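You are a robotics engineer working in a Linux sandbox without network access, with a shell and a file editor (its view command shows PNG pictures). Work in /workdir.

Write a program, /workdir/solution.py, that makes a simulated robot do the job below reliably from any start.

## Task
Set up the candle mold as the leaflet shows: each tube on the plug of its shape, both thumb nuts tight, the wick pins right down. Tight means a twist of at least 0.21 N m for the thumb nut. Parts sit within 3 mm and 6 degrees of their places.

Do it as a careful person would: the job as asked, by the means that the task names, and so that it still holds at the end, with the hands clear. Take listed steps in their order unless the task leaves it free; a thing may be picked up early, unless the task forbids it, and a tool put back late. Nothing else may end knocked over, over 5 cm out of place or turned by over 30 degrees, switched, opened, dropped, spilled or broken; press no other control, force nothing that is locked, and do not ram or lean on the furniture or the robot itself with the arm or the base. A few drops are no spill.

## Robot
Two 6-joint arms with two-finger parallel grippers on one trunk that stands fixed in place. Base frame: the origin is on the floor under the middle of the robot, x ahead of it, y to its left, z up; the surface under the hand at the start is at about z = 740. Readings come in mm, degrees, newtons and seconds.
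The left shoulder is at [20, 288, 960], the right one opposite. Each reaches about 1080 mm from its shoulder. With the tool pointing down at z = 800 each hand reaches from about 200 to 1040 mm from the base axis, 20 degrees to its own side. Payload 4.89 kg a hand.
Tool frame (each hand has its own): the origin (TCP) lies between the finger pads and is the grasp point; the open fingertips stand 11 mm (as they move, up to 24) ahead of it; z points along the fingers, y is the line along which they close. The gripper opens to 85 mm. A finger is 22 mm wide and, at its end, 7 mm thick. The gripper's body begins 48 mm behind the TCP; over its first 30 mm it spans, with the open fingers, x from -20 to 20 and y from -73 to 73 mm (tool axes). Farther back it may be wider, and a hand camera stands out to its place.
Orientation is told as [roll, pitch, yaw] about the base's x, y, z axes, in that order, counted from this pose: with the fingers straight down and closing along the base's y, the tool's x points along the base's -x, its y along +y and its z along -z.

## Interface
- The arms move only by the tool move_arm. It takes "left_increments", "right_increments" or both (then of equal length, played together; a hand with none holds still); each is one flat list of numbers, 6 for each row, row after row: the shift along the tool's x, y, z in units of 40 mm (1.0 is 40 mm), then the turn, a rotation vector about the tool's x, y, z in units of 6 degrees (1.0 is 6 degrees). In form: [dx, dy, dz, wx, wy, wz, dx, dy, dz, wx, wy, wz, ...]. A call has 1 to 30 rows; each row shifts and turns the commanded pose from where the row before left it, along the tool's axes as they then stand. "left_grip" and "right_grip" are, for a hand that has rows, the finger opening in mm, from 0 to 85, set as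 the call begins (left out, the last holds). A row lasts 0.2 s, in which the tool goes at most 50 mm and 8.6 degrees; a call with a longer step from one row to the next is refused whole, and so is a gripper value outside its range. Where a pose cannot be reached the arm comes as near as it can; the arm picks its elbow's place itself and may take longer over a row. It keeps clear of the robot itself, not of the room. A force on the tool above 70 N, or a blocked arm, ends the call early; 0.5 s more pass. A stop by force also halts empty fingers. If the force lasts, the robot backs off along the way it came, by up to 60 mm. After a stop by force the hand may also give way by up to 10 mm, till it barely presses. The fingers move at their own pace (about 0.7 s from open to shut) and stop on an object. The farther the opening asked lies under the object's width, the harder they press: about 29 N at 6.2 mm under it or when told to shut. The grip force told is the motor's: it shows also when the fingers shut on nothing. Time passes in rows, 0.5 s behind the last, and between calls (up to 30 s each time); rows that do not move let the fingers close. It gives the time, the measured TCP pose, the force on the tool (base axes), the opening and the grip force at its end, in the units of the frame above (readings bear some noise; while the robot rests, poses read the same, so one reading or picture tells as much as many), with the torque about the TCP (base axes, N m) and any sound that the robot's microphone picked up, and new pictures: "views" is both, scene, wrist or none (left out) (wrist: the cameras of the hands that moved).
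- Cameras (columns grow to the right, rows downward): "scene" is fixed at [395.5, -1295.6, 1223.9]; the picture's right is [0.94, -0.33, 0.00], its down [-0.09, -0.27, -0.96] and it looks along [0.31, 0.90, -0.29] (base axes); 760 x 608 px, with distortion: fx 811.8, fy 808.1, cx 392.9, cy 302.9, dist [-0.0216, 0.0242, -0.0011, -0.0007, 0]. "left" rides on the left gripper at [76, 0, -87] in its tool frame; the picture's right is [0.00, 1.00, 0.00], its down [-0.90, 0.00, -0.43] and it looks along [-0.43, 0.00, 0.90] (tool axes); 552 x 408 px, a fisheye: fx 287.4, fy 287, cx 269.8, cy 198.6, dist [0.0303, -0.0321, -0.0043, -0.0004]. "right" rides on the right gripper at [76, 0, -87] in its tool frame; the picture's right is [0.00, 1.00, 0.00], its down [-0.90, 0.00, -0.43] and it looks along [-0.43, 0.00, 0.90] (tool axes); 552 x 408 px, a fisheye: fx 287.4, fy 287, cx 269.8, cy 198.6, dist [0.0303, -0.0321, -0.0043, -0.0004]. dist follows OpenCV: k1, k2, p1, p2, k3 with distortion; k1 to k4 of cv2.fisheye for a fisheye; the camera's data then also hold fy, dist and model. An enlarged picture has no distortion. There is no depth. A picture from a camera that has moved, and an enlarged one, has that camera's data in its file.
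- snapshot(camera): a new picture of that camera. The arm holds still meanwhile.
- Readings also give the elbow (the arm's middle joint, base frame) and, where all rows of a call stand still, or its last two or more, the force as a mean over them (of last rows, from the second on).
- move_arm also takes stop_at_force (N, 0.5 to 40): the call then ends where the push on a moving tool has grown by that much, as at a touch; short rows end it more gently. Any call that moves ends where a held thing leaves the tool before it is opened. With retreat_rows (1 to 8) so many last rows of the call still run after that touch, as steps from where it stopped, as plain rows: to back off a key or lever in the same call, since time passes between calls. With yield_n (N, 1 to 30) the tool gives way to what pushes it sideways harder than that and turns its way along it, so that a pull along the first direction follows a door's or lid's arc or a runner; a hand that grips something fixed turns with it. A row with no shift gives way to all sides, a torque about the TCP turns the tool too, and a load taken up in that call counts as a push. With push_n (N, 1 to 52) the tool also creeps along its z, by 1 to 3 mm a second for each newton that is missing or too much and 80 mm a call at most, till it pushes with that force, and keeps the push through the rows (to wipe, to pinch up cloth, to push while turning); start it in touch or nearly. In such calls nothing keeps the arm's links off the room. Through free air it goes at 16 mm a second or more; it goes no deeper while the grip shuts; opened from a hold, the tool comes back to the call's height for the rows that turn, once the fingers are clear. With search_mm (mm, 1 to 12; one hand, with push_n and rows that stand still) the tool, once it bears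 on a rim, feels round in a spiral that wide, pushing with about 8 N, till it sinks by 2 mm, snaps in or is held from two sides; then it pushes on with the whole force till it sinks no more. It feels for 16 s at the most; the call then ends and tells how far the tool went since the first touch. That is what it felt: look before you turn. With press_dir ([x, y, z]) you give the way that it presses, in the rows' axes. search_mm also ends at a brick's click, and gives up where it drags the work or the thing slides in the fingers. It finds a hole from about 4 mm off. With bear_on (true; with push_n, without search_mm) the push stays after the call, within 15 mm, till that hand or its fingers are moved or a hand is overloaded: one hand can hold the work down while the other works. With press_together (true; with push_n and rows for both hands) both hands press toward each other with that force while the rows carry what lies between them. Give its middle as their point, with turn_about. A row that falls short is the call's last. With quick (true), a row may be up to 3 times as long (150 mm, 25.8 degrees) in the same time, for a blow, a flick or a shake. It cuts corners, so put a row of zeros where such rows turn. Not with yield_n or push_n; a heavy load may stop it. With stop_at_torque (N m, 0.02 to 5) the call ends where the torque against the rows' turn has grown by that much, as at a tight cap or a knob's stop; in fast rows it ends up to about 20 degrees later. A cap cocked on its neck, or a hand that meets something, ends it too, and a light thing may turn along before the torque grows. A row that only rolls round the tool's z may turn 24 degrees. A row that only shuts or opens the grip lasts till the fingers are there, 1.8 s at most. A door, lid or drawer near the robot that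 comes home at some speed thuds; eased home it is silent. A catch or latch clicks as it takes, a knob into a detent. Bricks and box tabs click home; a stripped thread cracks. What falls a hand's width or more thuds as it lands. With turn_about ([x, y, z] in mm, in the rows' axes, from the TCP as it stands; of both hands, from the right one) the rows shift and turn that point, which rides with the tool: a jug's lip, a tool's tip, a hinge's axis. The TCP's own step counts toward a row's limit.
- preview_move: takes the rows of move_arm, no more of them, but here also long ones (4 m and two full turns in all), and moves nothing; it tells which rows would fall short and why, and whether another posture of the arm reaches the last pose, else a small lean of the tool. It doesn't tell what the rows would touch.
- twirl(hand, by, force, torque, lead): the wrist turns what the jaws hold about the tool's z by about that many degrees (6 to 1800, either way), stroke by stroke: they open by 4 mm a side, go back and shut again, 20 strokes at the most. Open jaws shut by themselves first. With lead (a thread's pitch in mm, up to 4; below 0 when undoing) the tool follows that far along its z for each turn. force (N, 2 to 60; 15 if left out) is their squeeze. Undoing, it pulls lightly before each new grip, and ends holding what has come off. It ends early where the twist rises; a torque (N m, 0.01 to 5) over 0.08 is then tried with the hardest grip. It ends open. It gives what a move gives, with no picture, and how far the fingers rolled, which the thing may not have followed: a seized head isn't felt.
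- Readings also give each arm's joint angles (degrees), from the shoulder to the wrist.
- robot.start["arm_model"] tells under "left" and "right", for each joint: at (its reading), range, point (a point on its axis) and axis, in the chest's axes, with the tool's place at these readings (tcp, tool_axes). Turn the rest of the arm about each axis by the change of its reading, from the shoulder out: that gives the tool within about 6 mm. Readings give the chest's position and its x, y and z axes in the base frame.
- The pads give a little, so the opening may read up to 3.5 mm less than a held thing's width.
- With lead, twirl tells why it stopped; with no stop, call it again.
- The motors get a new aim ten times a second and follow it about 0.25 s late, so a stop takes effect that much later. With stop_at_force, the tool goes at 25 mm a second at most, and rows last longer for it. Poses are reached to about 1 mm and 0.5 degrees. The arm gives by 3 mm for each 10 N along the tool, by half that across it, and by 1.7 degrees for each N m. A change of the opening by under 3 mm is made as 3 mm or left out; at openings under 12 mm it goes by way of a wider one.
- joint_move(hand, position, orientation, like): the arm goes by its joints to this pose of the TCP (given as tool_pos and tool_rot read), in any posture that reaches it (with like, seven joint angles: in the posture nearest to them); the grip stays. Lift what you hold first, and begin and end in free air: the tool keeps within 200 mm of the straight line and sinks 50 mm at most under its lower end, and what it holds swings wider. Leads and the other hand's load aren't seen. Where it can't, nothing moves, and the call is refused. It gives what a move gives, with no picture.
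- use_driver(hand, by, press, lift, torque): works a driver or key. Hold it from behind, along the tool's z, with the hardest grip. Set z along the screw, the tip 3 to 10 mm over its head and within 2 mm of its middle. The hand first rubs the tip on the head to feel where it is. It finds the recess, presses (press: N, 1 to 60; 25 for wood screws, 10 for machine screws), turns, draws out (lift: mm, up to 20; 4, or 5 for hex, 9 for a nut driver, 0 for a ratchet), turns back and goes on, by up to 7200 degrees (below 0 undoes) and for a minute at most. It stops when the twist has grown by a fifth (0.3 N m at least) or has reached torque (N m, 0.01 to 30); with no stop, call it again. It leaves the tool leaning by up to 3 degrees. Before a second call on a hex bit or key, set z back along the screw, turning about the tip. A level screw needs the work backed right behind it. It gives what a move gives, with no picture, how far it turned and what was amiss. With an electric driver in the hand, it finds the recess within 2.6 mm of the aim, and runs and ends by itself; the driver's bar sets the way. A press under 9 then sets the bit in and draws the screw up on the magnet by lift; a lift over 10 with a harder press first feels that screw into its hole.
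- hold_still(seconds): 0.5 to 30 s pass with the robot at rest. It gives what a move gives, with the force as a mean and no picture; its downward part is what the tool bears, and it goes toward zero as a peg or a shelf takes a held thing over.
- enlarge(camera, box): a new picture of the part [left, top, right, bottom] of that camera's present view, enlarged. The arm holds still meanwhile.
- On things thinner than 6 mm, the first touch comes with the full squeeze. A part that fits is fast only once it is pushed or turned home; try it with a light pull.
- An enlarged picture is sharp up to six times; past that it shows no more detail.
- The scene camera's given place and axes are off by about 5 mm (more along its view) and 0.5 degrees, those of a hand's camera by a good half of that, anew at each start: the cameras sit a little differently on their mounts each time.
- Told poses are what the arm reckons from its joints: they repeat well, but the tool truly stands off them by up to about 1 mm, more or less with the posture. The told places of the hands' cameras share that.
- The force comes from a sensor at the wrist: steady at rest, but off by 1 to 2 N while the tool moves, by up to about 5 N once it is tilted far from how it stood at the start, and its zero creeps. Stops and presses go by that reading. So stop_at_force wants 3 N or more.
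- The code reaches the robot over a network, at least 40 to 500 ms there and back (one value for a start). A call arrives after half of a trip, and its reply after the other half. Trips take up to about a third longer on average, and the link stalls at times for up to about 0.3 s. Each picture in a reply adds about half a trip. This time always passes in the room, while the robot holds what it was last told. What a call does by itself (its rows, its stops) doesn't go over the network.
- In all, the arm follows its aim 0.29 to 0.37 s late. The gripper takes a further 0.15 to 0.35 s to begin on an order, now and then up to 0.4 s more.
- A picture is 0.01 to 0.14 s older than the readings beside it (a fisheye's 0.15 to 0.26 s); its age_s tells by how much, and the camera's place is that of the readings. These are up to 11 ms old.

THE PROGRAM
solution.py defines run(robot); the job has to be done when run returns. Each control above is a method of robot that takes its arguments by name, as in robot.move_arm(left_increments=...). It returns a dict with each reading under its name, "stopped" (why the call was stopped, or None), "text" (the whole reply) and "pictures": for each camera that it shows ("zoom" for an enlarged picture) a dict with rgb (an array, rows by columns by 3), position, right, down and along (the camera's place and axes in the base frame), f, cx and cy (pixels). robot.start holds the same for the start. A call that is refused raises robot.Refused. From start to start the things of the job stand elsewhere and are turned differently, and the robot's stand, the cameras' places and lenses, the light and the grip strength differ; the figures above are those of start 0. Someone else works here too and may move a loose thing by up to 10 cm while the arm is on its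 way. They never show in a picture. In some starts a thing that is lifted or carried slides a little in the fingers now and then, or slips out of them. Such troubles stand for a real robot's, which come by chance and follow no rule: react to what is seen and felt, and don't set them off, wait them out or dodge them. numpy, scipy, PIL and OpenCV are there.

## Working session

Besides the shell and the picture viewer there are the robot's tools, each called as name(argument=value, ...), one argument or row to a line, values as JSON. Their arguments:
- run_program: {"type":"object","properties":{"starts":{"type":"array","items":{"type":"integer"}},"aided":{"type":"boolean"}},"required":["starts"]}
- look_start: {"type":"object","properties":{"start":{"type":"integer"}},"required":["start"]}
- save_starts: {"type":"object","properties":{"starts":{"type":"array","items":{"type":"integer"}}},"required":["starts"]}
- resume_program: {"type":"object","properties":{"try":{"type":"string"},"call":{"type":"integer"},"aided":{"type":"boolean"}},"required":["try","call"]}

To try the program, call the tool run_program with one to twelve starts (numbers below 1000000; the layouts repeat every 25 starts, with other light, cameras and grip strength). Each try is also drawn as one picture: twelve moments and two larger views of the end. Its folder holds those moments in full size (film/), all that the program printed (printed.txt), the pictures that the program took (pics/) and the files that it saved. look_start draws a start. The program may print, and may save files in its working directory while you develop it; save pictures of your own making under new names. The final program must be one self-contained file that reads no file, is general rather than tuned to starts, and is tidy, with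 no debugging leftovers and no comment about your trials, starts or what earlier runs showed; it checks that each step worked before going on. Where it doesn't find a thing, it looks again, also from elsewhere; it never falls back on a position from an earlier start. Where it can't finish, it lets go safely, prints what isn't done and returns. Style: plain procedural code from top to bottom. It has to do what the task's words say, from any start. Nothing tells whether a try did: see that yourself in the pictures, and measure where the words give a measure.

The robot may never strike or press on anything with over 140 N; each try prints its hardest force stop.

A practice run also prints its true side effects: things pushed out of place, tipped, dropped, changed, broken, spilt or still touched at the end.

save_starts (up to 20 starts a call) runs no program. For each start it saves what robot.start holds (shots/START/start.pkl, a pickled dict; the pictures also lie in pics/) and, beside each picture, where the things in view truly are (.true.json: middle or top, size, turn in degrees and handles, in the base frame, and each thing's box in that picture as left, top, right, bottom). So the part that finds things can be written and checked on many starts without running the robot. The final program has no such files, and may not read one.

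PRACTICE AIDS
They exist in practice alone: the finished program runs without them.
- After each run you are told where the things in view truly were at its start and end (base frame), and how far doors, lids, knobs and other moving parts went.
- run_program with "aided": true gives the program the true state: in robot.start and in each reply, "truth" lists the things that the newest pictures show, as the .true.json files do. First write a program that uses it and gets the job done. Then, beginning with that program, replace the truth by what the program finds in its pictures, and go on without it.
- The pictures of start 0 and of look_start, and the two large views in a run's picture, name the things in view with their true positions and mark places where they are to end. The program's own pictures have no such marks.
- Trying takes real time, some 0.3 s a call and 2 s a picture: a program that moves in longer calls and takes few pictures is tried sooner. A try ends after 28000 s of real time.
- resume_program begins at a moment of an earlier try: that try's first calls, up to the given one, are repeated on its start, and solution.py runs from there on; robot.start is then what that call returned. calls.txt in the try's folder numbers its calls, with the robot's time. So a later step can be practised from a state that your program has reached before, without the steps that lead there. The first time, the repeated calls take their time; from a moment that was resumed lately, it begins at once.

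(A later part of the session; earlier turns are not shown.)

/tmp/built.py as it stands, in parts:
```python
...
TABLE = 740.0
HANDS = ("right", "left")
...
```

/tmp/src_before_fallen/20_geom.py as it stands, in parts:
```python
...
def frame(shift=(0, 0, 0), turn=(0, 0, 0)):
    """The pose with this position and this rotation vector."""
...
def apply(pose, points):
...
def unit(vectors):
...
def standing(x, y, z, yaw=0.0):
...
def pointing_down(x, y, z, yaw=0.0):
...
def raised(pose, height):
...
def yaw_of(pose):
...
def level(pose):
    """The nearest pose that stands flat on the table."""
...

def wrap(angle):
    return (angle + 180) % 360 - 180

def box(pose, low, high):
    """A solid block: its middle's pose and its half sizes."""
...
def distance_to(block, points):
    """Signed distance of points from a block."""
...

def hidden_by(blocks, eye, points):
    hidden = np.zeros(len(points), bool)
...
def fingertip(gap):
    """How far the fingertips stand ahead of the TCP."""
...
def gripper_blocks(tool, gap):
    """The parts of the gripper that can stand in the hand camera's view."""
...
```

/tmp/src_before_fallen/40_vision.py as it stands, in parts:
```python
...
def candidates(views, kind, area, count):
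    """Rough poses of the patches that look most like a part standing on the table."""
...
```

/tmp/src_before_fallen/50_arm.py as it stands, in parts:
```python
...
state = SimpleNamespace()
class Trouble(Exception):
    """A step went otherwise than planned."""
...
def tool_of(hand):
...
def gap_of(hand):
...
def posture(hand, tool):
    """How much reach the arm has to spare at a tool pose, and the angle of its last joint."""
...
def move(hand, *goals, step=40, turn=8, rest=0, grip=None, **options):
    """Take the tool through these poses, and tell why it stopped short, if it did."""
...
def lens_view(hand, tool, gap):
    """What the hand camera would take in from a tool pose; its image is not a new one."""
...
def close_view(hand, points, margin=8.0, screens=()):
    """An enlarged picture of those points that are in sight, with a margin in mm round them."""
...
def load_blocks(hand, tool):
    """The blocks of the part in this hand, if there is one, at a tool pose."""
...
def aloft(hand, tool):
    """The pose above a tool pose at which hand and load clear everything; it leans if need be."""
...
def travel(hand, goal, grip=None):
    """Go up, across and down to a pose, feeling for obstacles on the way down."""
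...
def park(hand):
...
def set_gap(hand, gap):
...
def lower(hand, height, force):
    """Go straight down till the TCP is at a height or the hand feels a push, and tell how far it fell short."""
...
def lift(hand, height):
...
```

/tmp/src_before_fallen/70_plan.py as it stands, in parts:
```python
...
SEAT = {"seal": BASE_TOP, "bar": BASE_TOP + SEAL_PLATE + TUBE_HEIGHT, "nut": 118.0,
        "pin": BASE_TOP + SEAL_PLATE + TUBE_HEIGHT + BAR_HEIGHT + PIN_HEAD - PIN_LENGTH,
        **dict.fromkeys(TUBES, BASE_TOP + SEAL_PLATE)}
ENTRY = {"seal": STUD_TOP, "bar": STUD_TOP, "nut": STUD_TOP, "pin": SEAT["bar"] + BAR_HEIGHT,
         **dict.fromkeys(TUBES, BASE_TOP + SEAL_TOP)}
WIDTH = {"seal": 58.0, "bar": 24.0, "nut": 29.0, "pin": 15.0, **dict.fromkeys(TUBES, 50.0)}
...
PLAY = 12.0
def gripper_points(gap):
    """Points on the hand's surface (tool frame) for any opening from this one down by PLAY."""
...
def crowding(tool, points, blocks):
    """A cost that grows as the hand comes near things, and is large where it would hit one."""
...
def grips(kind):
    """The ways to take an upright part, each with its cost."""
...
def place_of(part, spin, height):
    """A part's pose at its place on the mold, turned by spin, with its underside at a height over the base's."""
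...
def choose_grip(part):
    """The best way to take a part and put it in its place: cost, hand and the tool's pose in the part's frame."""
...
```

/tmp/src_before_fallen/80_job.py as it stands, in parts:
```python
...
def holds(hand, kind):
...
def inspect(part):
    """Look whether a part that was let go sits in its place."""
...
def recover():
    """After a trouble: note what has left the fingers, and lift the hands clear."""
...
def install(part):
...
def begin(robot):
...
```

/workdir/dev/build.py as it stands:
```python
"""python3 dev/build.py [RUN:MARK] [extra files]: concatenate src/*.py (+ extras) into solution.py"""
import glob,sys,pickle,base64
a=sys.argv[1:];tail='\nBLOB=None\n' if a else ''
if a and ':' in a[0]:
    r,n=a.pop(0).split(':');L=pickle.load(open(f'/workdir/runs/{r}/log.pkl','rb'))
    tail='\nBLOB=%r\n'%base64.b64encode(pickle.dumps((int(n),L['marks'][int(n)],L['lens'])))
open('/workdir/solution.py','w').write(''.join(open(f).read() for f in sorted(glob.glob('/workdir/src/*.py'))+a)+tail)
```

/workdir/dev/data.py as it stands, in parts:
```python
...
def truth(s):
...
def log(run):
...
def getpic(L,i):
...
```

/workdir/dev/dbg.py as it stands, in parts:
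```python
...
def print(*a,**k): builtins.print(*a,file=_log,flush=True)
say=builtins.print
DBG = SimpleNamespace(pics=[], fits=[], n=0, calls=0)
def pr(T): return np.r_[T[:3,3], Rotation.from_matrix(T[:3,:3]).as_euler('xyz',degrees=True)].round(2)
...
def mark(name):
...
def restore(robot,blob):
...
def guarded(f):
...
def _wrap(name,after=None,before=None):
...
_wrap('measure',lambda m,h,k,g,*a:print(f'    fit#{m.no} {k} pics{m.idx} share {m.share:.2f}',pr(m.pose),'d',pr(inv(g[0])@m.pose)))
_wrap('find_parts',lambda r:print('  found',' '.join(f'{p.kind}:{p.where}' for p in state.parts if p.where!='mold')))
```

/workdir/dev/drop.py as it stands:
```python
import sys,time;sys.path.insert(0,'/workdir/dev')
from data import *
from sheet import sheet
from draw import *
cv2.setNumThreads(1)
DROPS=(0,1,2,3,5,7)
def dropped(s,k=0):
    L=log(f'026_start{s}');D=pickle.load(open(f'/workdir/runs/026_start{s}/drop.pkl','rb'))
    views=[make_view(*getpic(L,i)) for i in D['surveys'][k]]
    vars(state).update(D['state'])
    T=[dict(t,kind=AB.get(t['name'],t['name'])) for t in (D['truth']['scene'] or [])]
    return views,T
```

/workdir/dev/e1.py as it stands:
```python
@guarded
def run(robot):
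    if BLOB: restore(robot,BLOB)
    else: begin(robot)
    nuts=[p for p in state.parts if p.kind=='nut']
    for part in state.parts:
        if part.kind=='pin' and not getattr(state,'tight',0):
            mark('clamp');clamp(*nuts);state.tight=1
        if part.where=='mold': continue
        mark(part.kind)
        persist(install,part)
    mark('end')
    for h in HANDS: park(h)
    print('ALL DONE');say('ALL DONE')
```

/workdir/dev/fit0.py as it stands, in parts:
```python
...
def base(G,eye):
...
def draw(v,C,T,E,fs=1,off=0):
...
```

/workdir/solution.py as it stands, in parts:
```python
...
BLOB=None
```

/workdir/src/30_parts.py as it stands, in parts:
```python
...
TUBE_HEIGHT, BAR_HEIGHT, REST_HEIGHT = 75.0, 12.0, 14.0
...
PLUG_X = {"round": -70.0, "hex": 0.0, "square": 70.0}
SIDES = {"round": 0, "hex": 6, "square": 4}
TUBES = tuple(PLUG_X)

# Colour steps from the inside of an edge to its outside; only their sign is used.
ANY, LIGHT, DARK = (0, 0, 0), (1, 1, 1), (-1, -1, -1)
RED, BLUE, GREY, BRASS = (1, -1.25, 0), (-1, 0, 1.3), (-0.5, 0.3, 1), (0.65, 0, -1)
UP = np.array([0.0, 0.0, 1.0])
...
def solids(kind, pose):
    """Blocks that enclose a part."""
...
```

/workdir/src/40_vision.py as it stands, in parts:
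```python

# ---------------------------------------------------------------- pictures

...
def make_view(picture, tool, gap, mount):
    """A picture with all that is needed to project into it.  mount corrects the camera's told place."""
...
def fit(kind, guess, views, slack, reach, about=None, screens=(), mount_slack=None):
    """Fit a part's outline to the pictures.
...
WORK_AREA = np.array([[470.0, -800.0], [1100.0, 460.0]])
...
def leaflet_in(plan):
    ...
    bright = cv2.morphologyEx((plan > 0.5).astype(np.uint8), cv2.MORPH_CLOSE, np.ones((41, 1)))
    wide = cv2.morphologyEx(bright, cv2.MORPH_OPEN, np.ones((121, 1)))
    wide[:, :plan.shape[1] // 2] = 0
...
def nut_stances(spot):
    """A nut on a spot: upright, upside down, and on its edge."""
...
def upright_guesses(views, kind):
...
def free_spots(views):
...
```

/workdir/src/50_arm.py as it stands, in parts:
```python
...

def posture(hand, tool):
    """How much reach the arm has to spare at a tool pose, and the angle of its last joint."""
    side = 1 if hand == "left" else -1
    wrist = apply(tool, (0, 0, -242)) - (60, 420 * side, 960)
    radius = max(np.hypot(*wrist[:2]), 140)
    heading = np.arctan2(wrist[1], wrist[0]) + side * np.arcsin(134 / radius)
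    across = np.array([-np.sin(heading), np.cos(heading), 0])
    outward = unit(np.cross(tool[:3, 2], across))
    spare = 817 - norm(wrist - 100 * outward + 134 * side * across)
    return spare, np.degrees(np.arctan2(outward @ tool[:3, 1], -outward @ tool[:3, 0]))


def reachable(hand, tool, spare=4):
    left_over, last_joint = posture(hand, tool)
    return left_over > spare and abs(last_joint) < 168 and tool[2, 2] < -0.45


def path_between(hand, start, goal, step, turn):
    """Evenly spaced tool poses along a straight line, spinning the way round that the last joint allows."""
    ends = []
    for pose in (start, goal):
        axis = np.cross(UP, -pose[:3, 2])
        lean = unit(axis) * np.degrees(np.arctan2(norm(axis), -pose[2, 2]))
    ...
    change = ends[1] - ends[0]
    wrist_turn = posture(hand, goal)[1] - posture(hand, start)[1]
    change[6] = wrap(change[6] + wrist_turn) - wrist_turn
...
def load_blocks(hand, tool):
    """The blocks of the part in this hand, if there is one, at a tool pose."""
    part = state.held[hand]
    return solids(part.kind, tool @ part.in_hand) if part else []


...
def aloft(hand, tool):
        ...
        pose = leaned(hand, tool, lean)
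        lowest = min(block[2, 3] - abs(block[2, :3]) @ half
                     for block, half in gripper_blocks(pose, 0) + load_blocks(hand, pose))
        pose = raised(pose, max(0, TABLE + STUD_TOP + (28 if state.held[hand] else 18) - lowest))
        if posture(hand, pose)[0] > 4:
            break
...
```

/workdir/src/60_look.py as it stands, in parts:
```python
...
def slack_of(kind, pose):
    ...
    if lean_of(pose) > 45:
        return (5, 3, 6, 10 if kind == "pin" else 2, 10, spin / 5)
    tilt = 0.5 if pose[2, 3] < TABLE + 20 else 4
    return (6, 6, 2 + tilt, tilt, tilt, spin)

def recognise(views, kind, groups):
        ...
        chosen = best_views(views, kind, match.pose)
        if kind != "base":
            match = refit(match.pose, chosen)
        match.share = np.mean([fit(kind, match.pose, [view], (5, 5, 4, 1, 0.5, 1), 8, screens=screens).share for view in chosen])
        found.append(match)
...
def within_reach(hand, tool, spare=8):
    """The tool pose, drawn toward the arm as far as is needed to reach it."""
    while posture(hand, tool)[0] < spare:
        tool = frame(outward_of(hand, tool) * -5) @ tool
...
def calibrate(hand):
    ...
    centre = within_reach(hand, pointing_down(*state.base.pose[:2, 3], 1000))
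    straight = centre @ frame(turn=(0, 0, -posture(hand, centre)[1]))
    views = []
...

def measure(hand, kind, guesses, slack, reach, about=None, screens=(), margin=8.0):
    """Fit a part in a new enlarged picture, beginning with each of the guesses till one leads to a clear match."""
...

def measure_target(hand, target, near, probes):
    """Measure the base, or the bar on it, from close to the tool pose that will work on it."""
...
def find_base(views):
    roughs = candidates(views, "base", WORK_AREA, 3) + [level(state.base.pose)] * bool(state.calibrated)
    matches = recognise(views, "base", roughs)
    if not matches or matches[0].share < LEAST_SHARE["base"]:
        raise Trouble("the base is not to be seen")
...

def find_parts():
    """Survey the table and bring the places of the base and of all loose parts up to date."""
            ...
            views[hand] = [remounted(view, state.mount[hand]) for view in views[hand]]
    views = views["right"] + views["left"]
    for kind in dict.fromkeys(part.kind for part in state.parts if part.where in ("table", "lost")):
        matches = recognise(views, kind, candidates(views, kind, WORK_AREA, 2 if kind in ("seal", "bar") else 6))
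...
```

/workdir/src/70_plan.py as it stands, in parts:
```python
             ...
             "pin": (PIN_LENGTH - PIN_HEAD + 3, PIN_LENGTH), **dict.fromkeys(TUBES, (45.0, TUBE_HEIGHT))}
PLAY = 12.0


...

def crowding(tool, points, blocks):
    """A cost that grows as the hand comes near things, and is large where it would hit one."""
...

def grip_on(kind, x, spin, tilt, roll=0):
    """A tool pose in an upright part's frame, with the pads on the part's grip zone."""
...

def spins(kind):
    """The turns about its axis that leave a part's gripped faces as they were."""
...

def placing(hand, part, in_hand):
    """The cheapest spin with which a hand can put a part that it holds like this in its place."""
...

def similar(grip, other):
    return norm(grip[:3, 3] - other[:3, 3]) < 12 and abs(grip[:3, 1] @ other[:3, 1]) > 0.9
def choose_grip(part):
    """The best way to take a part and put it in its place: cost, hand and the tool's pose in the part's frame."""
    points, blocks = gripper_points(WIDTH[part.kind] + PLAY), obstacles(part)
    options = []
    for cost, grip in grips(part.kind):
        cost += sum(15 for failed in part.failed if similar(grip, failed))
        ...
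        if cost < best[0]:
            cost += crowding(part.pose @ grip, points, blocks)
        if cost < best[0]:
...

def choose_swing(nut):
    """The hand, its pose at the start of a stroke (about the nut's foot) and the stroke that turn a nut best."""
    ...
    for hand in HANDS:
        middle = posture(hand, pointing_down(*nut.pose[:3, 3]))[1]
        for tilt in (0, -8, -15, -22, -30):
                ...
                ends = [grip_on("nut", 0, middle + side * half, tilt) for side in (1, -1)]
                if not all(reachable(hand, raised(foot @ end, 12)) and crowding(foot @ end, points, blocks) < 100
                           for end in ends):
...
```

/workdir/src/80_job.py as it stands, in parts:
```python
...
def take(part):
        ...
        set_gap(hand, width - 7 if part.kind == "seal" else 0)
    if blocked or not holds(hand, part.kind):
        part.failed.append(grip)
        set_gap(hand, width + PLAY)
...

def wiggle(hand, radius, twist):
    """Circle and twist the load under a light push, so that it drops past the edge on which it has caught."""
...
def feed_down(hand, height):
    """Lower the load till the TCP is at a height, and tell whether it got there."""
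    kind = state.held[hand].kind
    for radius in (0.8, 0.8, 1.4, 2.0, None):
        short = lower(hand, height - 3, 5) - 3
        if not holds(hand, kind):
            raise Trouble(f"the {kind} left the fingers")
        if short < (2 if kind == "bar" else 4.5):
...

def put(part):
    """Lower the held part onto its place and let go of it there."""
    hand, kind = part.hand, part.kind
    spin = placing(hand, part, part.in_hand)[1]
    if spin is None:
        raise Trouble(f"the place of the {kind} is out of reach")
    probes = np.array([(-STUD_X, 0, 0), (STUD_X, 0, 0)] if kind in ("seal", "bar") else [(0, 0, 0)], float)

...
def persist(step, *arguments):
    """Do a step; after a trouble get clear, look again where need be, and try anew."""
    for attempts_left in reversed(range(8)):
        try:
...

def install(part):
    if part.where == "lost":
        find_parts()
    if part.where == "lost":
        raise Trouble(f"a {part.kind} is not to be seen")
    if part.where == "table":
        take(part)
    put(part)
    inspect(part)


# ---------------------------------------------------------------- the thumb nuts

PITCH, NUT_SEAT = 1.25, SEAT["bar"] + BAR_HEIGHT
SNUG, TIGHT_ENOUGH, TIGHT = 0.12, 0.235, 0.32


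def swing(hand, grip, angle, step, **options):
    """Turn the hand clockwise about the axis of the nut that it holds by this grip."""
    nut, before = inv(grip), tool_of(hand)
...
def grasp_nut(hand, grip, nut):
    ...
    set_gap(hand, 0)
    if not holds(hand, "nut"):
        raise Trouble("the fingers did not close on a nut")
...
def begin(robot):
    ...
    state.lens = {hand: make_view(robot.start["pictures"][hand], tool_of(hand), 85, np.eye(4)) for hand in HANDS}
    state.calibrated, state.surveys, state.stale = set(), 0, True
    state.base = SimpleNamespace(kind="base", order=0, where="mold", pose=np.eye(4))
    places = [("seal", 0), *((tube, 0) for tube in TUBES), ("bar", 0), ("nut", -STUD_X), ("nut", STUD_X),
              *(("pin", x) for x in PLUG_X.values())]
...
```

```bash
cd /workdir && python3 - <<'E'
import re
def edit(p,*pairs):
    s=open(p).read()
    for a,b in pairs:
        assert s.count(a)==1,(p,a,s.count(a))
        s=s.replace(a,b)
    open(p,'w').write(s)
def between(p,a,b):
    s=open(p).read();i=s.index(a);return s[i:s.index(b,i)] if b else s[i:]

edit('src/40_vision.py',("cv2.MORPH_OPEN, np.ones((121, 1))","cv2.MORPH_OPEN, np.ones((101, 13))"))
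p='src/50_arm.py'
edit(p,(between(p,'def posture','def path_between'),'''def posture(hand, tool):
    """The arm at a tool pose: the reach it has to spare, the angle of its last joint, points along its wrist."""
    side = 1 if hand == "left" else -1
    shoulder = np.array([60, 420 * side, 960])
    wrist = apply(tool, (0, 0, -242)) - shoulder
    radius = max(np.hypot(*wrist[:2]), 140)
    heading = np.arctan2(wrist[1], wrist[0]) + side * np.arcsin(134 / radius)
    across = np.array([-np.sin(heading), np.cos(heading), 0])
    outward = unit(np.cross(tool[:3, 2], across))
    links = wrist + np.array([(0, 0), (-100, 0), (-100, 67 * side), (-100, 134 * side)]) @ (outward, across)
    return SimpleNamespace(spare=817 - norm(links[-1]), wrist=links + shoulder,
                           last_joint=np.degrees(np.arctan2(outward @ tool[:3, 1], -outward @ tool[:3, 0])))


def reachable(hand, tool, spare=4):
    if tool[2, 2] > -0.45:
        return False
    arm = posture(hand, tool)
    return arm.spare > spare and abs(arm.last_joint) < 168


'''),
("posture(hand, goal)[1] - posture(hand, start)[1]","posture(hand, goal).last_joint - posture(hand, start).last_joint"),
("posture(hand, pose)[0] > 4","posture(hand, pose).spare > 4"),
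('''        lowest = min(block[2, 3] - abs(block[2, :3]) @ half
                     for block, half in gripper_blocks(pose, 0) + load_blocks(hand, pose))
''','''        lowest = bottom_of(gripper_blocks(pose, 0) + load_blocks(hand, pose))
'''))
edit('src/20_geom.py',('def hidden_by(','''def bottom_of(blocks):
    return min(pose[2, 3] - abs(pose[2, :3]) @ half for pose, half in blocks)


def hidden_by('''),
('def wrap(','''def fallen(pose):
    return pose[2, 2] < 0.8


def wrap('''))

p='src/60_look.py'
edit(p,("posture(hand, tool)[0] < spare","posture(hand, tool).spare < spare"),
("-posture(hand, centre)[1]","-posture(hand, centre).last_joint"),
('''    tilt = 0.5 if pose[2, 3] < TABLE + 20 else 4
    return (6, 6, 2 + tilt, tilt, tilt, spin)''','''    if pose[2, 3] > TABLE + 20:
        return (6, 6, 5, 4, 4, spin)
    return (6, 6, 2, 1.5, 1.5, spin) if kind == "pin" else (6, 6, 2, 0.4, 0.4, spin)'''),
(between(p,'def measure(hand','def measure_target'),'''def measure(hand, kind, guesses, slack=None, reach=8, about=None, screens=(), margin=8.0):
    """Fit a part in a new enlarged picture, beginning with each of the guesses till one leads to a clear match."""
    eye = lens_view(hand, tool_of(hand), 0).camera[:3, 3]
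    view = close_view(hand, np.vstack([edge_points(kind, guess, eye) for guess in guesses]), margin, screens)
    look = "bar over mold" if kind == "bar" and guesses[0][2, 3] > TABLE + 60 else kind
    matches = []
    for guess in guesses:
        doubt, pivot = (slack, about) if slack else (slack_of(kind, guess), middle_of(kind, guess))
        matches += [fit(look, guess, [view], np.multiply(doubt, scale), reach * scale, pivot, screens)
                    for scale in (1.0, 0.5)]
        if max(match.share for match in matches) > 0.75:
            break
    return max(matches, key=lambda match: match.share)


def measure_loose(hand, part):
    """Measure a part from close by before it is taken; it may lie otherwise than it seemed from afar."""
    guesses, middle = [part.pose], middle_of(part.kind, part.pose)[:3, 3]
    if part.kind in ("seal", "bar"):
        guesses += [level(part.pose), raised(level(part.pose), REST_HEIGHT)]
    if part.kind == "nut":
        guesses += nut_stances(frame(middle - UP * np.interp(part.pose[2, 2], (-1, 0, 1), (6, 14, 10))))
    match = measure(hand, part.kind, guesses, screens=screens_for(hand, tool_of(hand), None))
    if match.share < 0.4:
        part.where = "lost"
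        state.misses.append(middle)
        raise Trouble(f"the {part.kind} is not where it was seen")
    before, part.pose = part.pose, match.pose
    if before[:3, 2] @ part.pose[:3, 2] < 0.96:
        raise Trouble(f"the {part.kind} lies otherwise than it seemed")


'''),
('''    roughs = candidates(views, "base", WORK_AREA, 3) + [level(state.base.pose)] * bool(state.calibrated)
    matches = recognise(views, "base", roughs)
''','''    matches = recognise(views, "base", upright_guesses(views, "base") + [[state.base.pose]] * bool(state.calibrated))
'''),
(between(p,'    views = views["right"] + views["left"]\n    for kind',None),'''    find_loose_parts(views["right"] + views["left"])
    state.spots = free_spots(views["right"] + views["left"])
    state.pin_holes = state.pin_holes or [part.pose for part in state.parts if part.kind == "pin"
                                          and part.where == "table" and not fallen(part.pose)]
    state.stale = False
'''),
('def find_parts():','''def find_loose_parts(views):
    """Give each loose part the best match of its kind that no other part explains."""
    loose, ranked = [part for part in state.parts if part.where in ("table", "lost")], []
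    for kind in dict.fromkeys(part.kind for part in loose):
        groups, alike = upright_guesses(views, kind), [part for part in loose if part.kind == kind]
        if state.surveys > 1 and any(part.where == "lost" or fallen(part.pose) for part in alike):
            groups += fallen_guesses(views, kind) + [[part.pose] for part in alike]
        for match in recognise(views, kind, groups):
            middle = middle_of(kind, match.pose)[:3, 3]
            if match.share > LEAST_SHARE[kind]:
                ranked.append((match.share - sum(0.15 for miss in state.misses if norm(miss - middle) < 12),
                               kind, match.pose, middle))
    for part in loose:
        part.where = "lost"
    for _, kind, pose, middle in sorted(ranked, key=lambda entry: -entry[0]):
        wanted = [part for part in loose if part.kind == kind and part.where == "lost"]
        known = [block for part in state.parts if part.where in ("table", "mold") for block in solids(part.kind, part.pose)]
        if wanted and all(distance_to(block, middle) > 1 for block in known):
            wanted[0].pose, wanted[0].where = pose, "table"


def find_parts():'''))

p='src/70_plan.py'
edit(p,(between(p,'def crowding','def grip_on'),'''def crowding(hand, tool, points, blocks):
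    """A cost that grows as the hand or the wrist comes near things, and is large where it would hit one."""
    points, wrist = apply(tool, points), posture(hand, tool).wrist
    cost = 100.0 * (min(points[:, 2].min(), wrist[:, 2].min() - WRIST_RADIUS) < TABLE - 2)
    for block in blocks:
        room = distance_to(block, wrist).min() - WRIST_RADIUS
        if distance_to(block, tool[:3, 3]) < 200:
            room = min(room, distance_to(block, points).min())
        cost += max(0.0, 8 - room) * 0.5 + 100 * (room < -1)
    return cost


def strain(hand, tool):
    """A cost that grows as the arm nears the end of its reach or of its last joint."""
    arm = posture(hand, tool)
    return max(0, 30 - arm.spare) / 10 + abs(arm.last_joint) / 200


def obstacles(without):
    blocks = solids("base", state.base.pose) + [box(hole, (-28, -28, -6), (28, 28, 30)) for hole in state.pin_holes]
    for part in state.parts:
        if part is not without and part.where in ("table", "mold"):
            blocks += solids(part.kind, part.pose)
            if part.kind == "bar":
                blocks.append(box(part.pose, (-140, -12, TABLE - part.pose[2, 3]), (140, 12, 0)))
    return blocks


def width_of(part):
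    """How far the fingers stand apart on a part; a lying hexagonal tube is taken across its corners."""
    return 58.0 if part.kind == "hex" and fallen(part.pose) else WIDTH[part.kind]


'''),
("PLAY = 12.0\n","PLAY, WRIST_RADIUS = 12.0, 55.0\nDETOUR = 40.0\n"),
('def spins(kind):','''def leaning_grips(part):
    """The ways to take a fallen part: the fingers lean toward its top, so that the hand can turn it up."""
    aim = part.pose @ frame((0, 0, TUBE_HEIGHT / 2)) if part.kind in TUBES else middle_of(part.kind, part.pose)
    top = np.degrees(np.arctan2(aim[1, 2], aim[0, 2]))
    if part.kind in TUBES:
        headings, leans, corner = (top, top + 180), (45,), (29, 0, -16)
    elif part.kind == "pin":
        headings, leans, corner = (top, top + 180), (45, 30, 15, 0), (7, 0, -6)
    elif aim[2, 2] < -0.7:
        headings, leans, corner = range(0, 360, 20), (45,), (4, 0, -4.5)
    else:
        headings, leans, corner = (top,), (45,), (7, 0, -12)
    return [(lean / 15 * (1 + 2 * camera_under), inv(part.pose) @ standing(*aim[:3, 3], heading) @ frame(corner, (0, lean, 0))
             @ pointing_down(-11, 0, fingertip(width_of(part)), 180 * camera_under))
            for heading in headings for lean in leans for camera_under in (0, 1)]


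def spins(kind):'''),
(between(p,'def placing','def similar'),'''def slant_of(in_hand):
    """The angle by which a held part is off upright while the fingers point down."""
    return np.degrees(np.arctan2(in_hand[0, 2], -in_hand[2, 2]))


def may_be_laid(kind, in_hand):
    return kind in ("nut", *TUBES) or (kind == "pin" and abs(slant_of(in_hand)) > 38)


def placing(hand, part, in_hand):
    """The cost and the spin with which a hand best puts a part that it holds like this in its place.

    The spin is None where the part has to be laid on the table and taken anew.
    """
    best = (DETOUR if may_be_laid(part.kind, in_hand) else np.inf, None)
    if part.kind != "pin" and abs(slant_of(in_hand)) > 40:
        return best
    points, blocks = gripper_points(WIDTH[part.kind] + PLAY), obstacles(part)
    for spin in spins(part.kind):
        seated = place_of(part, spin, SEAT[part.kind]) @ inv(in_hand)
        hover = place_of(part, spin, ENTRY[part.kind] + 12) @ inv(in_hand)
        if reachable(hand, seated) and reachable(hand, hover):
            cost = strain(hand, hover)
            if cost < best[0]:
                best = min(best, (cost + crowding(hand, seated, points, blocks), spin), key=lambda option: option[0])
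    return best


'''),
('''    points, blocks = gripper_points(WIDTH[part.kind] + PLAY), obstacles(part)
    options = []
    for cost, grip in grips(part.kind):''','''    points, blocks = gripper_points(width_of(part) + PLAY), obstacles(part)
    options = []
    for cost, grip in leaning_grips(part) if fallen(part.pose) else grips(part.kind):'''),
("crowding(part.pose @ grip, points, blocks)","crowding(hand, part.pose @ grip, points, blocks)"),
('def choose_swing(nut):','''def choose_spot(part):
    """The tool pose that lays the held part on bare table, a step nearer to upright and handy for the next grip."""
    hand, slant = part.hand, slant_of(part.in_hand)
    rest = np.sign(slant) * (87 if part.kind == "pin" else 90 * (abs(slant) > 90))
    points, blocks = gripper_points(gap_of(hand) + PLAY), obstacles(part)

    def awkwardness(spot):
        place, room = spot
        spare = posture(hand, raised(place, 60) @ pointing_down(0, 0, 0)).spare
        return max(0, 110 - room) / 5 + max(0, 200 - spare) / 10 + norm(place[:3, 3] - state.base.pose[:3, 3]) / 50

    options = []
    for place, _ in sorted(state.spots, key=awkwardness)[:3]:
        for yaw in range(0, 360, 30):
            tool = pointing_down(0, 0, 0, yaw) @ frame(turn=(0, slant - rest, 0))
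            load = load_blocks(hand, tool)
            tool = place @ frame(-np.array([*load[0][0][:2, 3], bottom_of(load)])) @ tool
            if reachable(hand, tool, 30):
                laid = SimpleNamespace(**{**vars(part), "pose": tool @ part.in_hand, "failed": []})
                options.append((strain(hand, tool) + crowding(hand, tool, points, blocks) + choose_grip(laid)[0], tool))
    return min(options, key=lambda option: option[0], default=(0, part.pose @ inv(part.in_hand)))[1]


def choose_swing(nut):'''),
("posture(hand, pointing_down(*nut.pose[:3, 3]))[1]","posture(hand, pointing_down(*nut.pose[:3, 3])).last_joint"),
("crowding(foot @ end,","crowding(hand, foot @ end,"))

p='src/80_job.py'
edit(p,(between(p,'LOOSE =','def wiggle'),'''def holds(hand, part):
    squeezing = state.readings[f"{hand}_grasp_force"] > 1.5
    give = 9 if part.kind == "seal" else 3.5
    return squeezing and WIDTH[part.kind] - give < gap_of(hand) < width_of(part) + 3.5


def take(part):
    _, hand, grip = choose_grip(part)
    if hand is None:
        part.where = "lost"
        raise Trouble(f"the {part.kind} is out of reach")
    width = width_of(part)
    travel(hand, raised(part.pose @ grip, 55), grip=width + 25)
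    measure_loose(hand, part)
    tool = part.pose @ grip
    move(hand, raised(tool, 38), step=10, turn=3, grip=width + PLAY, rest=1)
    blocked = lower(hand, tool[2, 3], 5) > 2.5
    if not blocked:
        # The rubber seal would be squashed out of shape by the full squeeze.
        set_gap(hand, width - 7 if part.kind == "seal" else 0)
    if blocked or not holds(hand, part):
        part.failed.append(grip)
        set_gap(hand, width + PLAY)
        raise Trouble(f"the fingers did not close on the {part.kind}")
    part.in_hand, part.hand, part.where, part.tries = inv(grip), hand, "hand", 0
    if part.kind in TUBES and abs(slant_of(part.in_hand)) > 90:
        other_end_up = frame((0, 0, TUBE_HEIGHT), (180, 0, 0))
        part.pose, part.in_hand = part.pose @ other_end_up, part.in_hand @ other_end_up
    state.held[hand] = part
    lift(hand, 50)
    travel(hand, aloft(hand, tool_of(hand)))
    measure_load(hand)


def release(hand):
    state.held[hand] = None
    set_gap(hand, gap_of(hand) + PLAY)
    lift(hand, 40)


def lay_down(part):
    """Set the held part on the table, on a free spot or back where it came from, and let go once it rests."""
    hand = part.hand
    tool = choose_spot(part) if may_be_laid(part.kind, part.in_hand) else part.pose @ inv(part.in_hand)
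    travel(hand, raised(tool, 25))
    lower(hand, tool[2, 3] - 8, 4)
    part.pose, part.where, part.failed = tool_of(hand) @ part.in_hand, "table", []
    release(hand)


'''),
('''    kind = state.held[hand].kind
    for radius''','''    part = state.held[hand]
    kind = part.kind
    for radius'''),
("        if not holds(hand, kind):\n            raise Trouble(f\"the {kind} left","        if not holds(hand, part):\n            part.pose = raised(tool_of(hand) @ part.in_hand, -short)\n            raise Trouble(f\"the {kind} left"),
('''def put(part):''','def put(part, spin):'),
('''    spin = placing(hand, part, part.in_hand)[1]
    if spin is None:
        raise Trouble(f"the place of the {kind} is out of reach")
''',''),
("not holds(hand, part.kind):\n            part.where, state.held","not holds(hand, part):\n            part.where, state.held"),
("reversed(range(8))","reversed(range(12))"),
(between(p,'def install','# ------'),'''def install(part):
    """Bring a part to its place; one that has fallen over is first turned up again, grip by grip."""
    for _ in range(4):
        if part.where == "lost":
            find_parts()
        if part.where == "lost":
            raise Trouble(f"a {part.kind} is not to be seen")
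        if part.where == "table":
            take(part)
        spin = placing(part.hand, part, part.in_hand)[1]
        part.tries += 1
        if spin is not None and part.tries <= 3:
            put(part, spin)
            return inspect(part)
        lay_down(part)
    raise Trouble(f"the {part.kind} cannot be brought to its place")


'''),
('holds(hand, "nut")','holds(hand, nut)'),
("set(), 0, True\n","set(), 0, True\n    state.spots, state.pin_holes, state.misses = [], [], []\n"))
s=open(p).read()
s+='''

def let_go():
    """Put down whatever is still held, and take both hands clear of the work."""
    for hand in HANDS:
        try:
            recover()
            if state.held[hand]:
                lay_down(state.held[hand])
        except (Trouble, state.robot.Refused) as trouble:
            print(f"Could not put down what the {hand} hand holds: {trouble}")
    for hand in HANDS:
        park(hand)


def run(robot):
    begin(robot)
    nuts, pins = ([part for part in state.parts if part.kind == kind] for kind in ("nut", "pin"))
    steps = [(f"putting on the {NAMES[part.kind]}", persist, install, part) for part in state.parts if part.kind != "pin"]
    steps += [("tightening the thumb nuts", clamp, *nuts)]
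    steps += [("putting in a wick pin", persist, install, pin) for pin in pins]
    for done, (_, step, *arguments) in enumerate(steps):
        try:
            step(*arguments)
        except (Trouble, robot.Refused) as trouble:
            print(f"Stopped: {trouble}. Not done: " + ", ".join(name for name, *_ in steps[done:]) + ".")
            break
    else:
        print("The mold is set up.")
    let_go()
'''
open(p,'w').write(s)
edit('src/30_parts.py',("TUBES = tuple(PLUG_X)\n",'''TUBES = tuple(PLUG_X)
NAMES = {"seal": "seal", "round": "round tube", "hex": "hexagonal tube", "square": "square tube",
         "bar": "clamp bar", "nut": "thumb nut", "pin": "wick pin"}
'''))
E
cat dev/t_plan.py; cat > dev/t_rec.py <<'E'
import sys,time;sys.path.insert(0,'dev')
from drop import *
def one(f):
    s=int(f.split('start')[1]);L=log(f[5:]);T=truth(s);out=[];t0=time.time()
    M={}
    for F in L['fits']:
        if F['mount_slack'] is not None: M[len(M)]=F['mount']
    P=[getpic(L,i) for i in range(6)];views=[make_view(*p[:3],M[int(i<4)]) for i,p in enumerate(P)]
    state.base=SimpleNamespace(kind='base',where='mold',pose=np.eye(4));state.calibrated=set();state.surveys=1;state.misses=[]
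    state.parts=[SimpleNamespace(kind=k,where='lost',pose=np.eye(4)) for k in ('seal',*TUBES,'bar','nut','nut','pin','pin','pin')]
    sh={}
    global recognise
    R=recognise
    def recognise(v,k,g):
        r=R(v,k,g);sh.update({id(m.pose):m.share for m in r});keep.append(r);return r
    keep=[]
    find_base([make_view(*p) for p in P]);find_loose_parts(views);recognise=R
    for t in T:
        k=t['kind'];C=[p for p in [state.base]+state.parts if p.kind==k and p.where!='lost']
        if k not in LEAST_SHARE: continue
        if not C: out.append(k+':LOST');continue
        e=[apply(c.pose,(0,0,t['size'][2]/2))-t['centre'] for c in C];i=int(np.argmin(norm(e,axis=1)))
        sym={'seal':360,'base':180,'bar':180,'hex':60,'square':90}.get(k,1e-3)
        dy=(yaw_of(C[i].pose)-t['yaw']+sym/2)%sym-sym/2
        out.append(f"{k[:2]}{100*sh.get(id(C[i].pose),keep[0][0].share):.0f}"+(f"!{e[i].round(0)}{dy:.0f}d" if norm(e[i])>6 or abs(dy)>2.5 else ''))
    print(s,*out,f'{time.time()-t0:.0f}s',flush=True)
for f in sorted(glob.glob('runs/011_start*')+glob.glob('runs/02[02]_start*'))[int(sys.argv[1])::2]: one(f)
E
(timeout 560 python3 dev/t_rec.py 0 > /tmp/a.txt 2>&1 &  timeout 560 python3 dev/t_rec.py 1 > /tmp/b.txt 2>&1; wait; cat /tmp/a.txt /tmp/b.txt)
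```

```text
import sys,time;sys.path.insert(0,'/workdir/dev')
from data import *
load(globals())
H={'base':65.5,'seal':8,'bar':6,'nut':8,'pin':56,'round':37.5,'hex':37.5,'square':37.5}
def setup(s,flip=0):
    T=truth(s)
    begin(SimpleNamespace(start=pickle.load(open(f'/workdir/shots/{s}/start.pkl','rb'))))
    def pose(t): return standing(t['centre'][0],t['centre'][1],max(740,t['centre'][2]-H[t['kind']]),t['yaw'])
    for p in [state.base]+state.parts:
        t=[t for t in T if t['kind']==p.kind][0];T.remove(t);p.pose=pose(t)
        if p.kind!='base': p.where='table'
if __name__=='__main__':
  for s in eval(sys.argv[1]):
    setup(s);out=[];t0=time.time()
    for p in state.parts:
        c,h,g,ih=choose_grip(p);p.hand=h
        if h is None: out.append(f'{p.kind}:NONE');spin=0
        else:
            out.append(f'{p.kind[:3]}:{h[0]}{c:.0f}/t{lean_of(g):.0f}');spin=placing(h,p,ih)[1]
        p.pose=place_of(p,spin,SEAT[p.kind]);p.where='mold'
        if p.kind=='nut':
            h,g,st=choose_swing(p);out.append(f'[{h[0]} t{lean_of(g):.0f} {st}]')
    print(s,' '.join(out),f'{time.time()-t0:.0f}s')
Traceback (most recent call last):
  File "/workdir/dev/t_rec.py", line 27, in <module>
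    for f in sorted(glob.glob('runs/011_start*')+glob.glob('runs/02[02]_start*'))[int(sys.argv[1])::2]: one(f)
                                                                                                        ~~~^^^
  File "/workdir/dev/t_rec.py", line 8, in one
    P=[getpic(L,i) for i in range(6)];views=[make_view(*p[:3],M[int(i<4)]) for i,p in enumerate(P)]
                                                              ~^^^^^^^^^^
KeyError: 1
Traceback (most recent call last):
  File "/workdir/dev/t_rec.py", line 27, in <module>
    for f in sorted(glob.glob('runs/011_start*')+glob.glob('runs/02[02]_start*'))[int(sys.argv[1])::2]: one(f)
                                                                                                        ~~~^^^
  File "/workdir/dev/t_rec.py", line 8, in one
    P=[getpic(L,i) for i in range(6)];views=[make_view(*p[:3],M[int(i<4)]) for i,p in enumerate(P)]
                                                              ~^^^^^^^^^^
KeyError: 1
```

```bash
cd /workdir && sed -i 's/M\[int(i<4)\]/M.get(int(i<4),np.eye(4)) if len(M)==2 else np.eye(4)/' dev/t_rec.py && sed -i 's/c,h,g,ih=choose_grip(p)/c,h,g=choose_grip(p)/; s/spin=placing(h,p,ih)\[1\]/spin=placing(h,p,inv(g))[1]/; s/    setup(s);out=\[\]/    setup(s);state.pin_holes=[p.pose for p in state.parts if p.kind=="pin"];out=[]/' dev/t_plan.py
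(timeout 560 python3 dev/t_rec.py 0 > /tmp/a.txt 2>&1 &  timeout 560 python3 dev/t_rec.py 1 > /tmp/b.txt 2>&1; wait; cat /tmp/a.txt /tmp/b.txt)
```

```text
Traceback (most recent call last):
  File "/workdir/dev/t_rec.py", line 27, in <module>
    for f in sorted(glob.glob('runs/011_start*')+glob.glob('runs/02[02]_start*'))[int(sys.argv[1])::2]: one(f)
                                                                                                        ~~~^^^
  File "/workdir/dev/t_rec.py", line 25, in one
    out.append(f"{k[:2]}{100*sh.get(id(C[i].pose),keep[0][0].share):.0f}"+(f"!{e[i].round(0)}{dy:.0f}d" if norm(e[i])>6 or abs(dy)>2.5 else ''))
                                                  ~~~~^^^
IndexError: list index out of range
Traceback (most recent call last):
  File "/workdir/dev/t_rec.py", line 27, in <module>
    for f in sorted(glob.glob('runs/011_start*')+glob.glob('runs/02[02]_start*'))[int(sys.argv[1])::2]: one(f)
                                                                                                        ~~~^^^
  File "/workdir/dev/t_rec.py", line 25, in one
    out.append(f"{k[:2]}{100*sh.get(id(C[i].pose),keep[0][0].share):.0f}"+(f"!{e[i].round(0)}{dy:.0f}d" if norm(e[i])>6 or abs(dy)>2.5 else ''))
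                                                  ~~~~^^^
IndexError: list index out of range
```

```bash
cd /workdir && python3 - <<'E'
s=open('dev/t_rec.py').read()
s=s.replace("    global recognise\n    R=recognise\n    def recognise(v,k,g):","    import draw\n    R=recognise\n    def rec(v,k,g):").replace("    keep=[]\n","    keep=[];draw.recognise=rec\n").replace(";recognise=R","")
open('dev/t_rec.py','w').write(s)
E
(timeout 560 python3 dev/t_rec.py 0 > /tmp/a.txt 2>&1 &  timeout 560 python3 dev/t_rec.py 1 > /tmp/b.txt 2>&1; wait; cat /tmp/a.txt /tmp/b.txt)
```

```text
0 ba80 se67![ 3. -2. -5.]-0d ro66![ 4.  4. -3.]-0d he63 sq67 ba88![ 1. -1. -8.]0d pi55 pi71 pi76 nu77![ 1. -0. -6.]0d nu79![ 2. -0. -7.]-0d 17s
13 ba85 se73 ro56 he56 sq60 ba89 pi64 pi70 pi70 nu81 nu84 17s
2 ba82 se61 ro65 he64 sq63 ba86 pi59 pi56 pi47 nu79 nu76 16s
22 ba83 se68 ro61 he70 sq70 ba89 pi65 pi72 pi71 nu82 nu80 15s
5 ba80![5. 4. 0.]-0d se71 ro60 he63 sq67 ba72 pi58 pi58![-5. -1. -5.]-0d pi62![-4. -0. -5.]0d nu77![ 5.  4. -6.]-0d nu59![ 5.  3. -5.]-0d 16s
8 ba83 se62 ro63![-2.  1. -8.]0d he61 sq59 ba71![ 3.  4. -5.]0d pi63 pi56![-3. -6. -3.]-0d pi63![-2. -7. -2.]-0d nu54 nu53![-1. -7. -3.]-0d 15s
0 ba77 se67 ro58![-4. -4. -3.]-0d he60 sq62 ba89![-1. -1. -8.]0d pi51 pi63 pi75![-2.  2. -6.]0d nu80 nu76 15s
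4 ba84 se58 ro57 he64![ 3. -0.  1.]-3d sq61 ba78 pi50 pi53 pi66 nu75 nu76 14s
26 ba84 se72 ro57 he64 sq68 ba78 pi62 pi55 pi50![0. 7. 1.]-0d nu77 nu79 13s
29 ba82 se57 ro57![ 6. -0.  1.]-0d he60 sq57 ba79 pi53 pi49 pi67 nu74 nu73 15s
34 ba83![4. 5. 0.]1d se68 ro66 he65 sq59 ba88 pi51 pi55 pi74 nu79 nu74 15s
37 ba83 se63 ro61 he58 sq59 ba88 pi48 pi54 pi57 nu79 nu75 15s
42 ba86 se71 ro65 he64 sq79 ba90 pi47![ 5.  5. -2.]0d pi51 pi75![ 5.  4. -2.]-0d nu81 nu83 15s
47 ba83 se76 ro69 he71 sq63 ba88 pi70 pi70 pi74 nu81 nu83 16s
1 ba80 se60 ro64![-4.  0.  6.]-0d he60 sq65![-2.  1.  7.]-0d ba80 pi57 pi49 pi63 nu70 nu76 15s
17 ba85 se73 ro56 he59 sq67 ba69![-6. -6. -9.]0d pi58 pi48 pi70 nu84 nu81 16s
21 ba86 se62 ro55 he60![ 1.  5. -4.]2d sq58![-1.  5. -4.]-1d ba90 pi61 pi70 pi51 nu78 nu76 16s
4 ba83 se57 ro63 he61 sq62 ba78 pi52 pi51 pi65 nu72 nu72 16s
7 ba81 se63 ro64![ 5.  3. -1.]0d he62 sq71![6. 3. 9.]-1d ba90 pi54 pi60 pi82 nu80 nu78 15s
9 ba80 se71![ 4. -2. -6.]-0d ro64 he70 sq70 ba89 pi52 pi59 pi69 nu80 nu79 16s
15 ba81 se62 ro60 he62 sq57 ba86![-1.  4. -8.]-0d pi58 pi64 pi65 nu77 nu78 15s
9 ba82 se68 ro66 he70 sq63 ba90 pi49![ 5.  1. -2.]0d pi60 pi71 nu81 nu79 15s
27 ba84 se84 ro61 he61 sq63 ba90 pi53 pi49 pi60 nu81 nu81 15s
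33 ba80 se66 ro58![ 5. -4. -1.]-0d he66 sq61 ba78 pi61 pi56 pi61 nu80 nu76 16s
35 ba84 se70 ro63![-0. -5. -8.]-0d he59 sq57![-1. -8. -3.]-0d ba84 pi51 pi48 pi57 nu79 nu78 17s
40 ba84 se63 ro60![-8.  7.  1.]0d he64![-9.  4. -1.]-1d sq56![-6.  7.  0.]0d ba85 pi56![-4.  5.  4.]0d pi63![-4.  5.  3.]-0d pi66![-4.  6.  2.]0d nu80 nu79 17s
45 ba83![-6. -1.  0.]0d se69![-6. -2.  4.]1d ro63![-4. -6.  2.]-0d he66![-6. -5.  7.]0d sq62![-8. -7.  0.]0d ba72 pi60![-8. -3. -2.]-0d pi71![-6. -3. -2.]-0d pi76![-8. -1. -1.]0d nu81![-6. -3.  1.]0d nu83 15s
48 ba82 se78 ro60 he63 sq63 ba88 pi60 pi59 pi61 nu78 nu77 15s
```

```bash
cd /workdir && python3 - <<'E'
p='src/60_look.py';s=open(p).read()
s=s.replace('''        if kind != "base":
            match = refit(match.pose, chosen)
''','''        if kind == "pin" and fallen(match.pose):
            match = refit(match.pose, chosen)
''').replace('return (5, 3, 6, 10 if kind == "pin" else 2, 10, spin / 5)','return (5, 2, 6, 10 if kind == "pin" else 2, 10, spin / 5)')
open(p,'w').write(s)
s=open('dev/dbg.py').read()
s=s.replace("""_wrap('find_parts',lambda r:print('  found',' '.join(f'{p.kind}:{p.where}' for p in state.parts if p.where!='mold')))""",
"""_wrap('find_parts',lambda r:print('  found',' '.join(f'{p.kind}:{p.where}'+(str(pr(p.pose).round()) if fallen(p.pose) else '') for p in state.parts if p.where!='mold')))
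_wrap('choose_spot',lambda r,p:(print('  spot',pr(r),pr(r@p.in_hand)),say('lay',p.kind,end=' | ')))
_wrap('install',None,lambda p:mark(p.kind))
_wrap('clamp',None,lambda *a:mark('clamp'))
_run=run
def full(robot):
    if not BLOB: return _run(robot)
    global begin
    restore(robot,BLOB)
    for k in('spots','pin_holes','misses'): vars(state).setdefault(k,[])
    for p in state.parts: vars(p).setdefault('tries',0)
    begin=lambda r:None
    _install=install
    globals()['install']=lambda p:p.where=='mold' or _install(p)
    if all(p.where=='mold' for p in state.parts if p.kind=='nut') and getattr(DBG,'skip_clamp',1): globals()['clamp']=lambda *a:None
    _run(robot)
def print(*a,**k):
    builtins.print(*a,file=_log,flush=True)
    if str(a[0]).startswith(('Stopped:','The mold','Could not')): say(*a)
""")
open('dev/dbg.py','w').write(s)
open('dev/e1.py','w').write("run=guarded(full)\n")
E
python3 dev/t_plan.py "(4,20,23,9,15,8,1,10)"; python3 dev/build.py 026_start3:150 dev/dbg.py dev/e1.py
```

```text
4 sea:r8/t0 rou:l0/t0 hex:l0/t0 squ:l0/t0 bar:r3/t0 nut:r2/t0 [r t0 300] nut:l0/t0 [l t0 300] pin:r4/t0 pin:r3/t0 pin:r3/t0 2s
20 sea:r6/t0 rou:l0/t0 hex:r1/t0 squ:r4/t8 bar:r3/t0 nut:r0/t0 [r t0 300] nut:r0/t0 [r t0 300] pin:r4/t0 pin:r3/t0 pin:r3/t0 2s
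23 sea:r7/t0 rou:l0/t0 hex:l0/t0 squ:l3/t8 bar:r3/t0 nut:r0/t0 [r t0 300] nut:r0/t0 [r t0 300] pin:r5/t8 pin:r5/t8 pin:r5/t8 2s
9 sea:r19/t4 rou:l0/t0 hex:l3/t8 squ:l1/t0 bar:r3/t0 nut:r0/t0 [r t0 300] nut:r2/t8 [r t0 300] pin:r5/t8 pin:r3/t0 pin:r3/t0 2s
15 sea:r4/t0 rou:l0/t0 hex:l0/t0 squ:l2/t8 bar:r3/t0 nut:r0/t0 [r t0 300] nut:r4/t15 [r t30 120] pin:r5/t8 pin:r3/t0 pin:r6/t8 2s
8 sea:r3/t0 rou:l0/t0 hex:r0/t0 squ:l0/t0 bar:r9/t15 nut:r0/t0 [r t0 300] nut:r0/t0 [r t0 300] pin:r7/t15 pin:r5/t8 pin:r5/t0 2s
1 sea:r4/t0 rou:l2/t8 hex:r5/t15 squ:l3/t8 bar:r3/t0 nut:r0/t0 [r t0 300] nut:r0/t0 [r t0 300] pin:r3/t0 pin:r3/t0 pin:r3/t0 2s
10 sea:r4/t0 rou:l0/t0 hex:l0/t0 squ:l2/t0 bar:r3/t0 nut:r0/t0 [r t0 300] nut:r0/t0 [r t0 300] pin:r5/t8 pin:r4/t0 pin:r3/t0 2s
```

resume_program(
  try="026_start3",
  call=150,
)

```text
start 3: the program ran to its end; ended at 1480 s after 517 calls; force stops 0; side effects: none; picture: runs/027_start3/film.png
truly, at the start (base frame, mm): mold base middle [679.0, -136.0, 805.0], turned 158.0 degrees; mold seal middle [843.0, -413.0, 762.0], turned -2.0 degrees; round mold tube middle [881.0, 120.0, 777.0], turned -159.0 degrees; hexagonal mold tube middle [696.0, 53.0, 777.0], turned -146.0 degrees; square mold tube middle [927.0, -50.0, 777.0], turned 136.0 degrees; clamp bar middle [869.0, -620.0, 746.0], turned 180.0 degrees; wick pin middle [923.0, -191.0, 802.0], turned -101.0 degrees; wick pin middle [911.0, -241.0, 802.0], turned -101.0 degrees; wick pin middle [903.0, -290.0, 802.0], turned -101.0 degrees; thumb nut middle [628.0, -280.0, 748.0], turned -107.0 degrees; thumb nut middle [744.0, -306.0, 748.0], turned -62.0 degrees; parts rest middle [842.0, -445.0, 747.0], turned -2.0 degrees
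truly, at the end (base frame, mm): mold base middle [679.0, -137.0, 805.0], turned 158.0 degrees; mold seal middle [679.0, -137.0, 764.0], turned -22.0 degrees; round mold tube middle [614.0, -110.0, 801.0], turned 83.0 degrees; hexagonal mold tube middle [679.0, -136.0, 801.0], turned -142.0 degrees; square mold tube middle [744.0, -163.0, 801.0], turned 68.0 degrees; clamp bar middle [680.0, -136.0, 845.0], turned 158.0 degrees; wick pin middle [614.0, -110.0, 814.0], turned -115.0 degrees; wick pin middle [859.0, -214.0, 764.0], turned -74.0 degrees; wick pin middle [679.0, -137.0, 814.0], turned -124.0 degrees; thumb nut middle [563.0, -90.0, 859.0], turned -47.0 degrees; thumb nut middle [795.0, -184.0, 859.0], turned -144.0 degrees
lay round | lay hex | t1166 the fingers did not close on the pin | t1182 the fingers did not close on the pin | t1201 the fingers did not close on the pin | t1221 the fingers did not close on the pin | t1238 the fingers did not close on the pin | t1254 the fingers did not close on the pin | t1270 the fingers did not close on the pin | t1286 the fingers did not close on the pin | t1306 the fingers did not close on the pin | t1318 the pin is not where it was seen | t1392 the pin is not where it was seen | t1466 the pin is not where it was seen | Stopped: the pin is not where it was seen. Not done: putting in a wick pin.
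```

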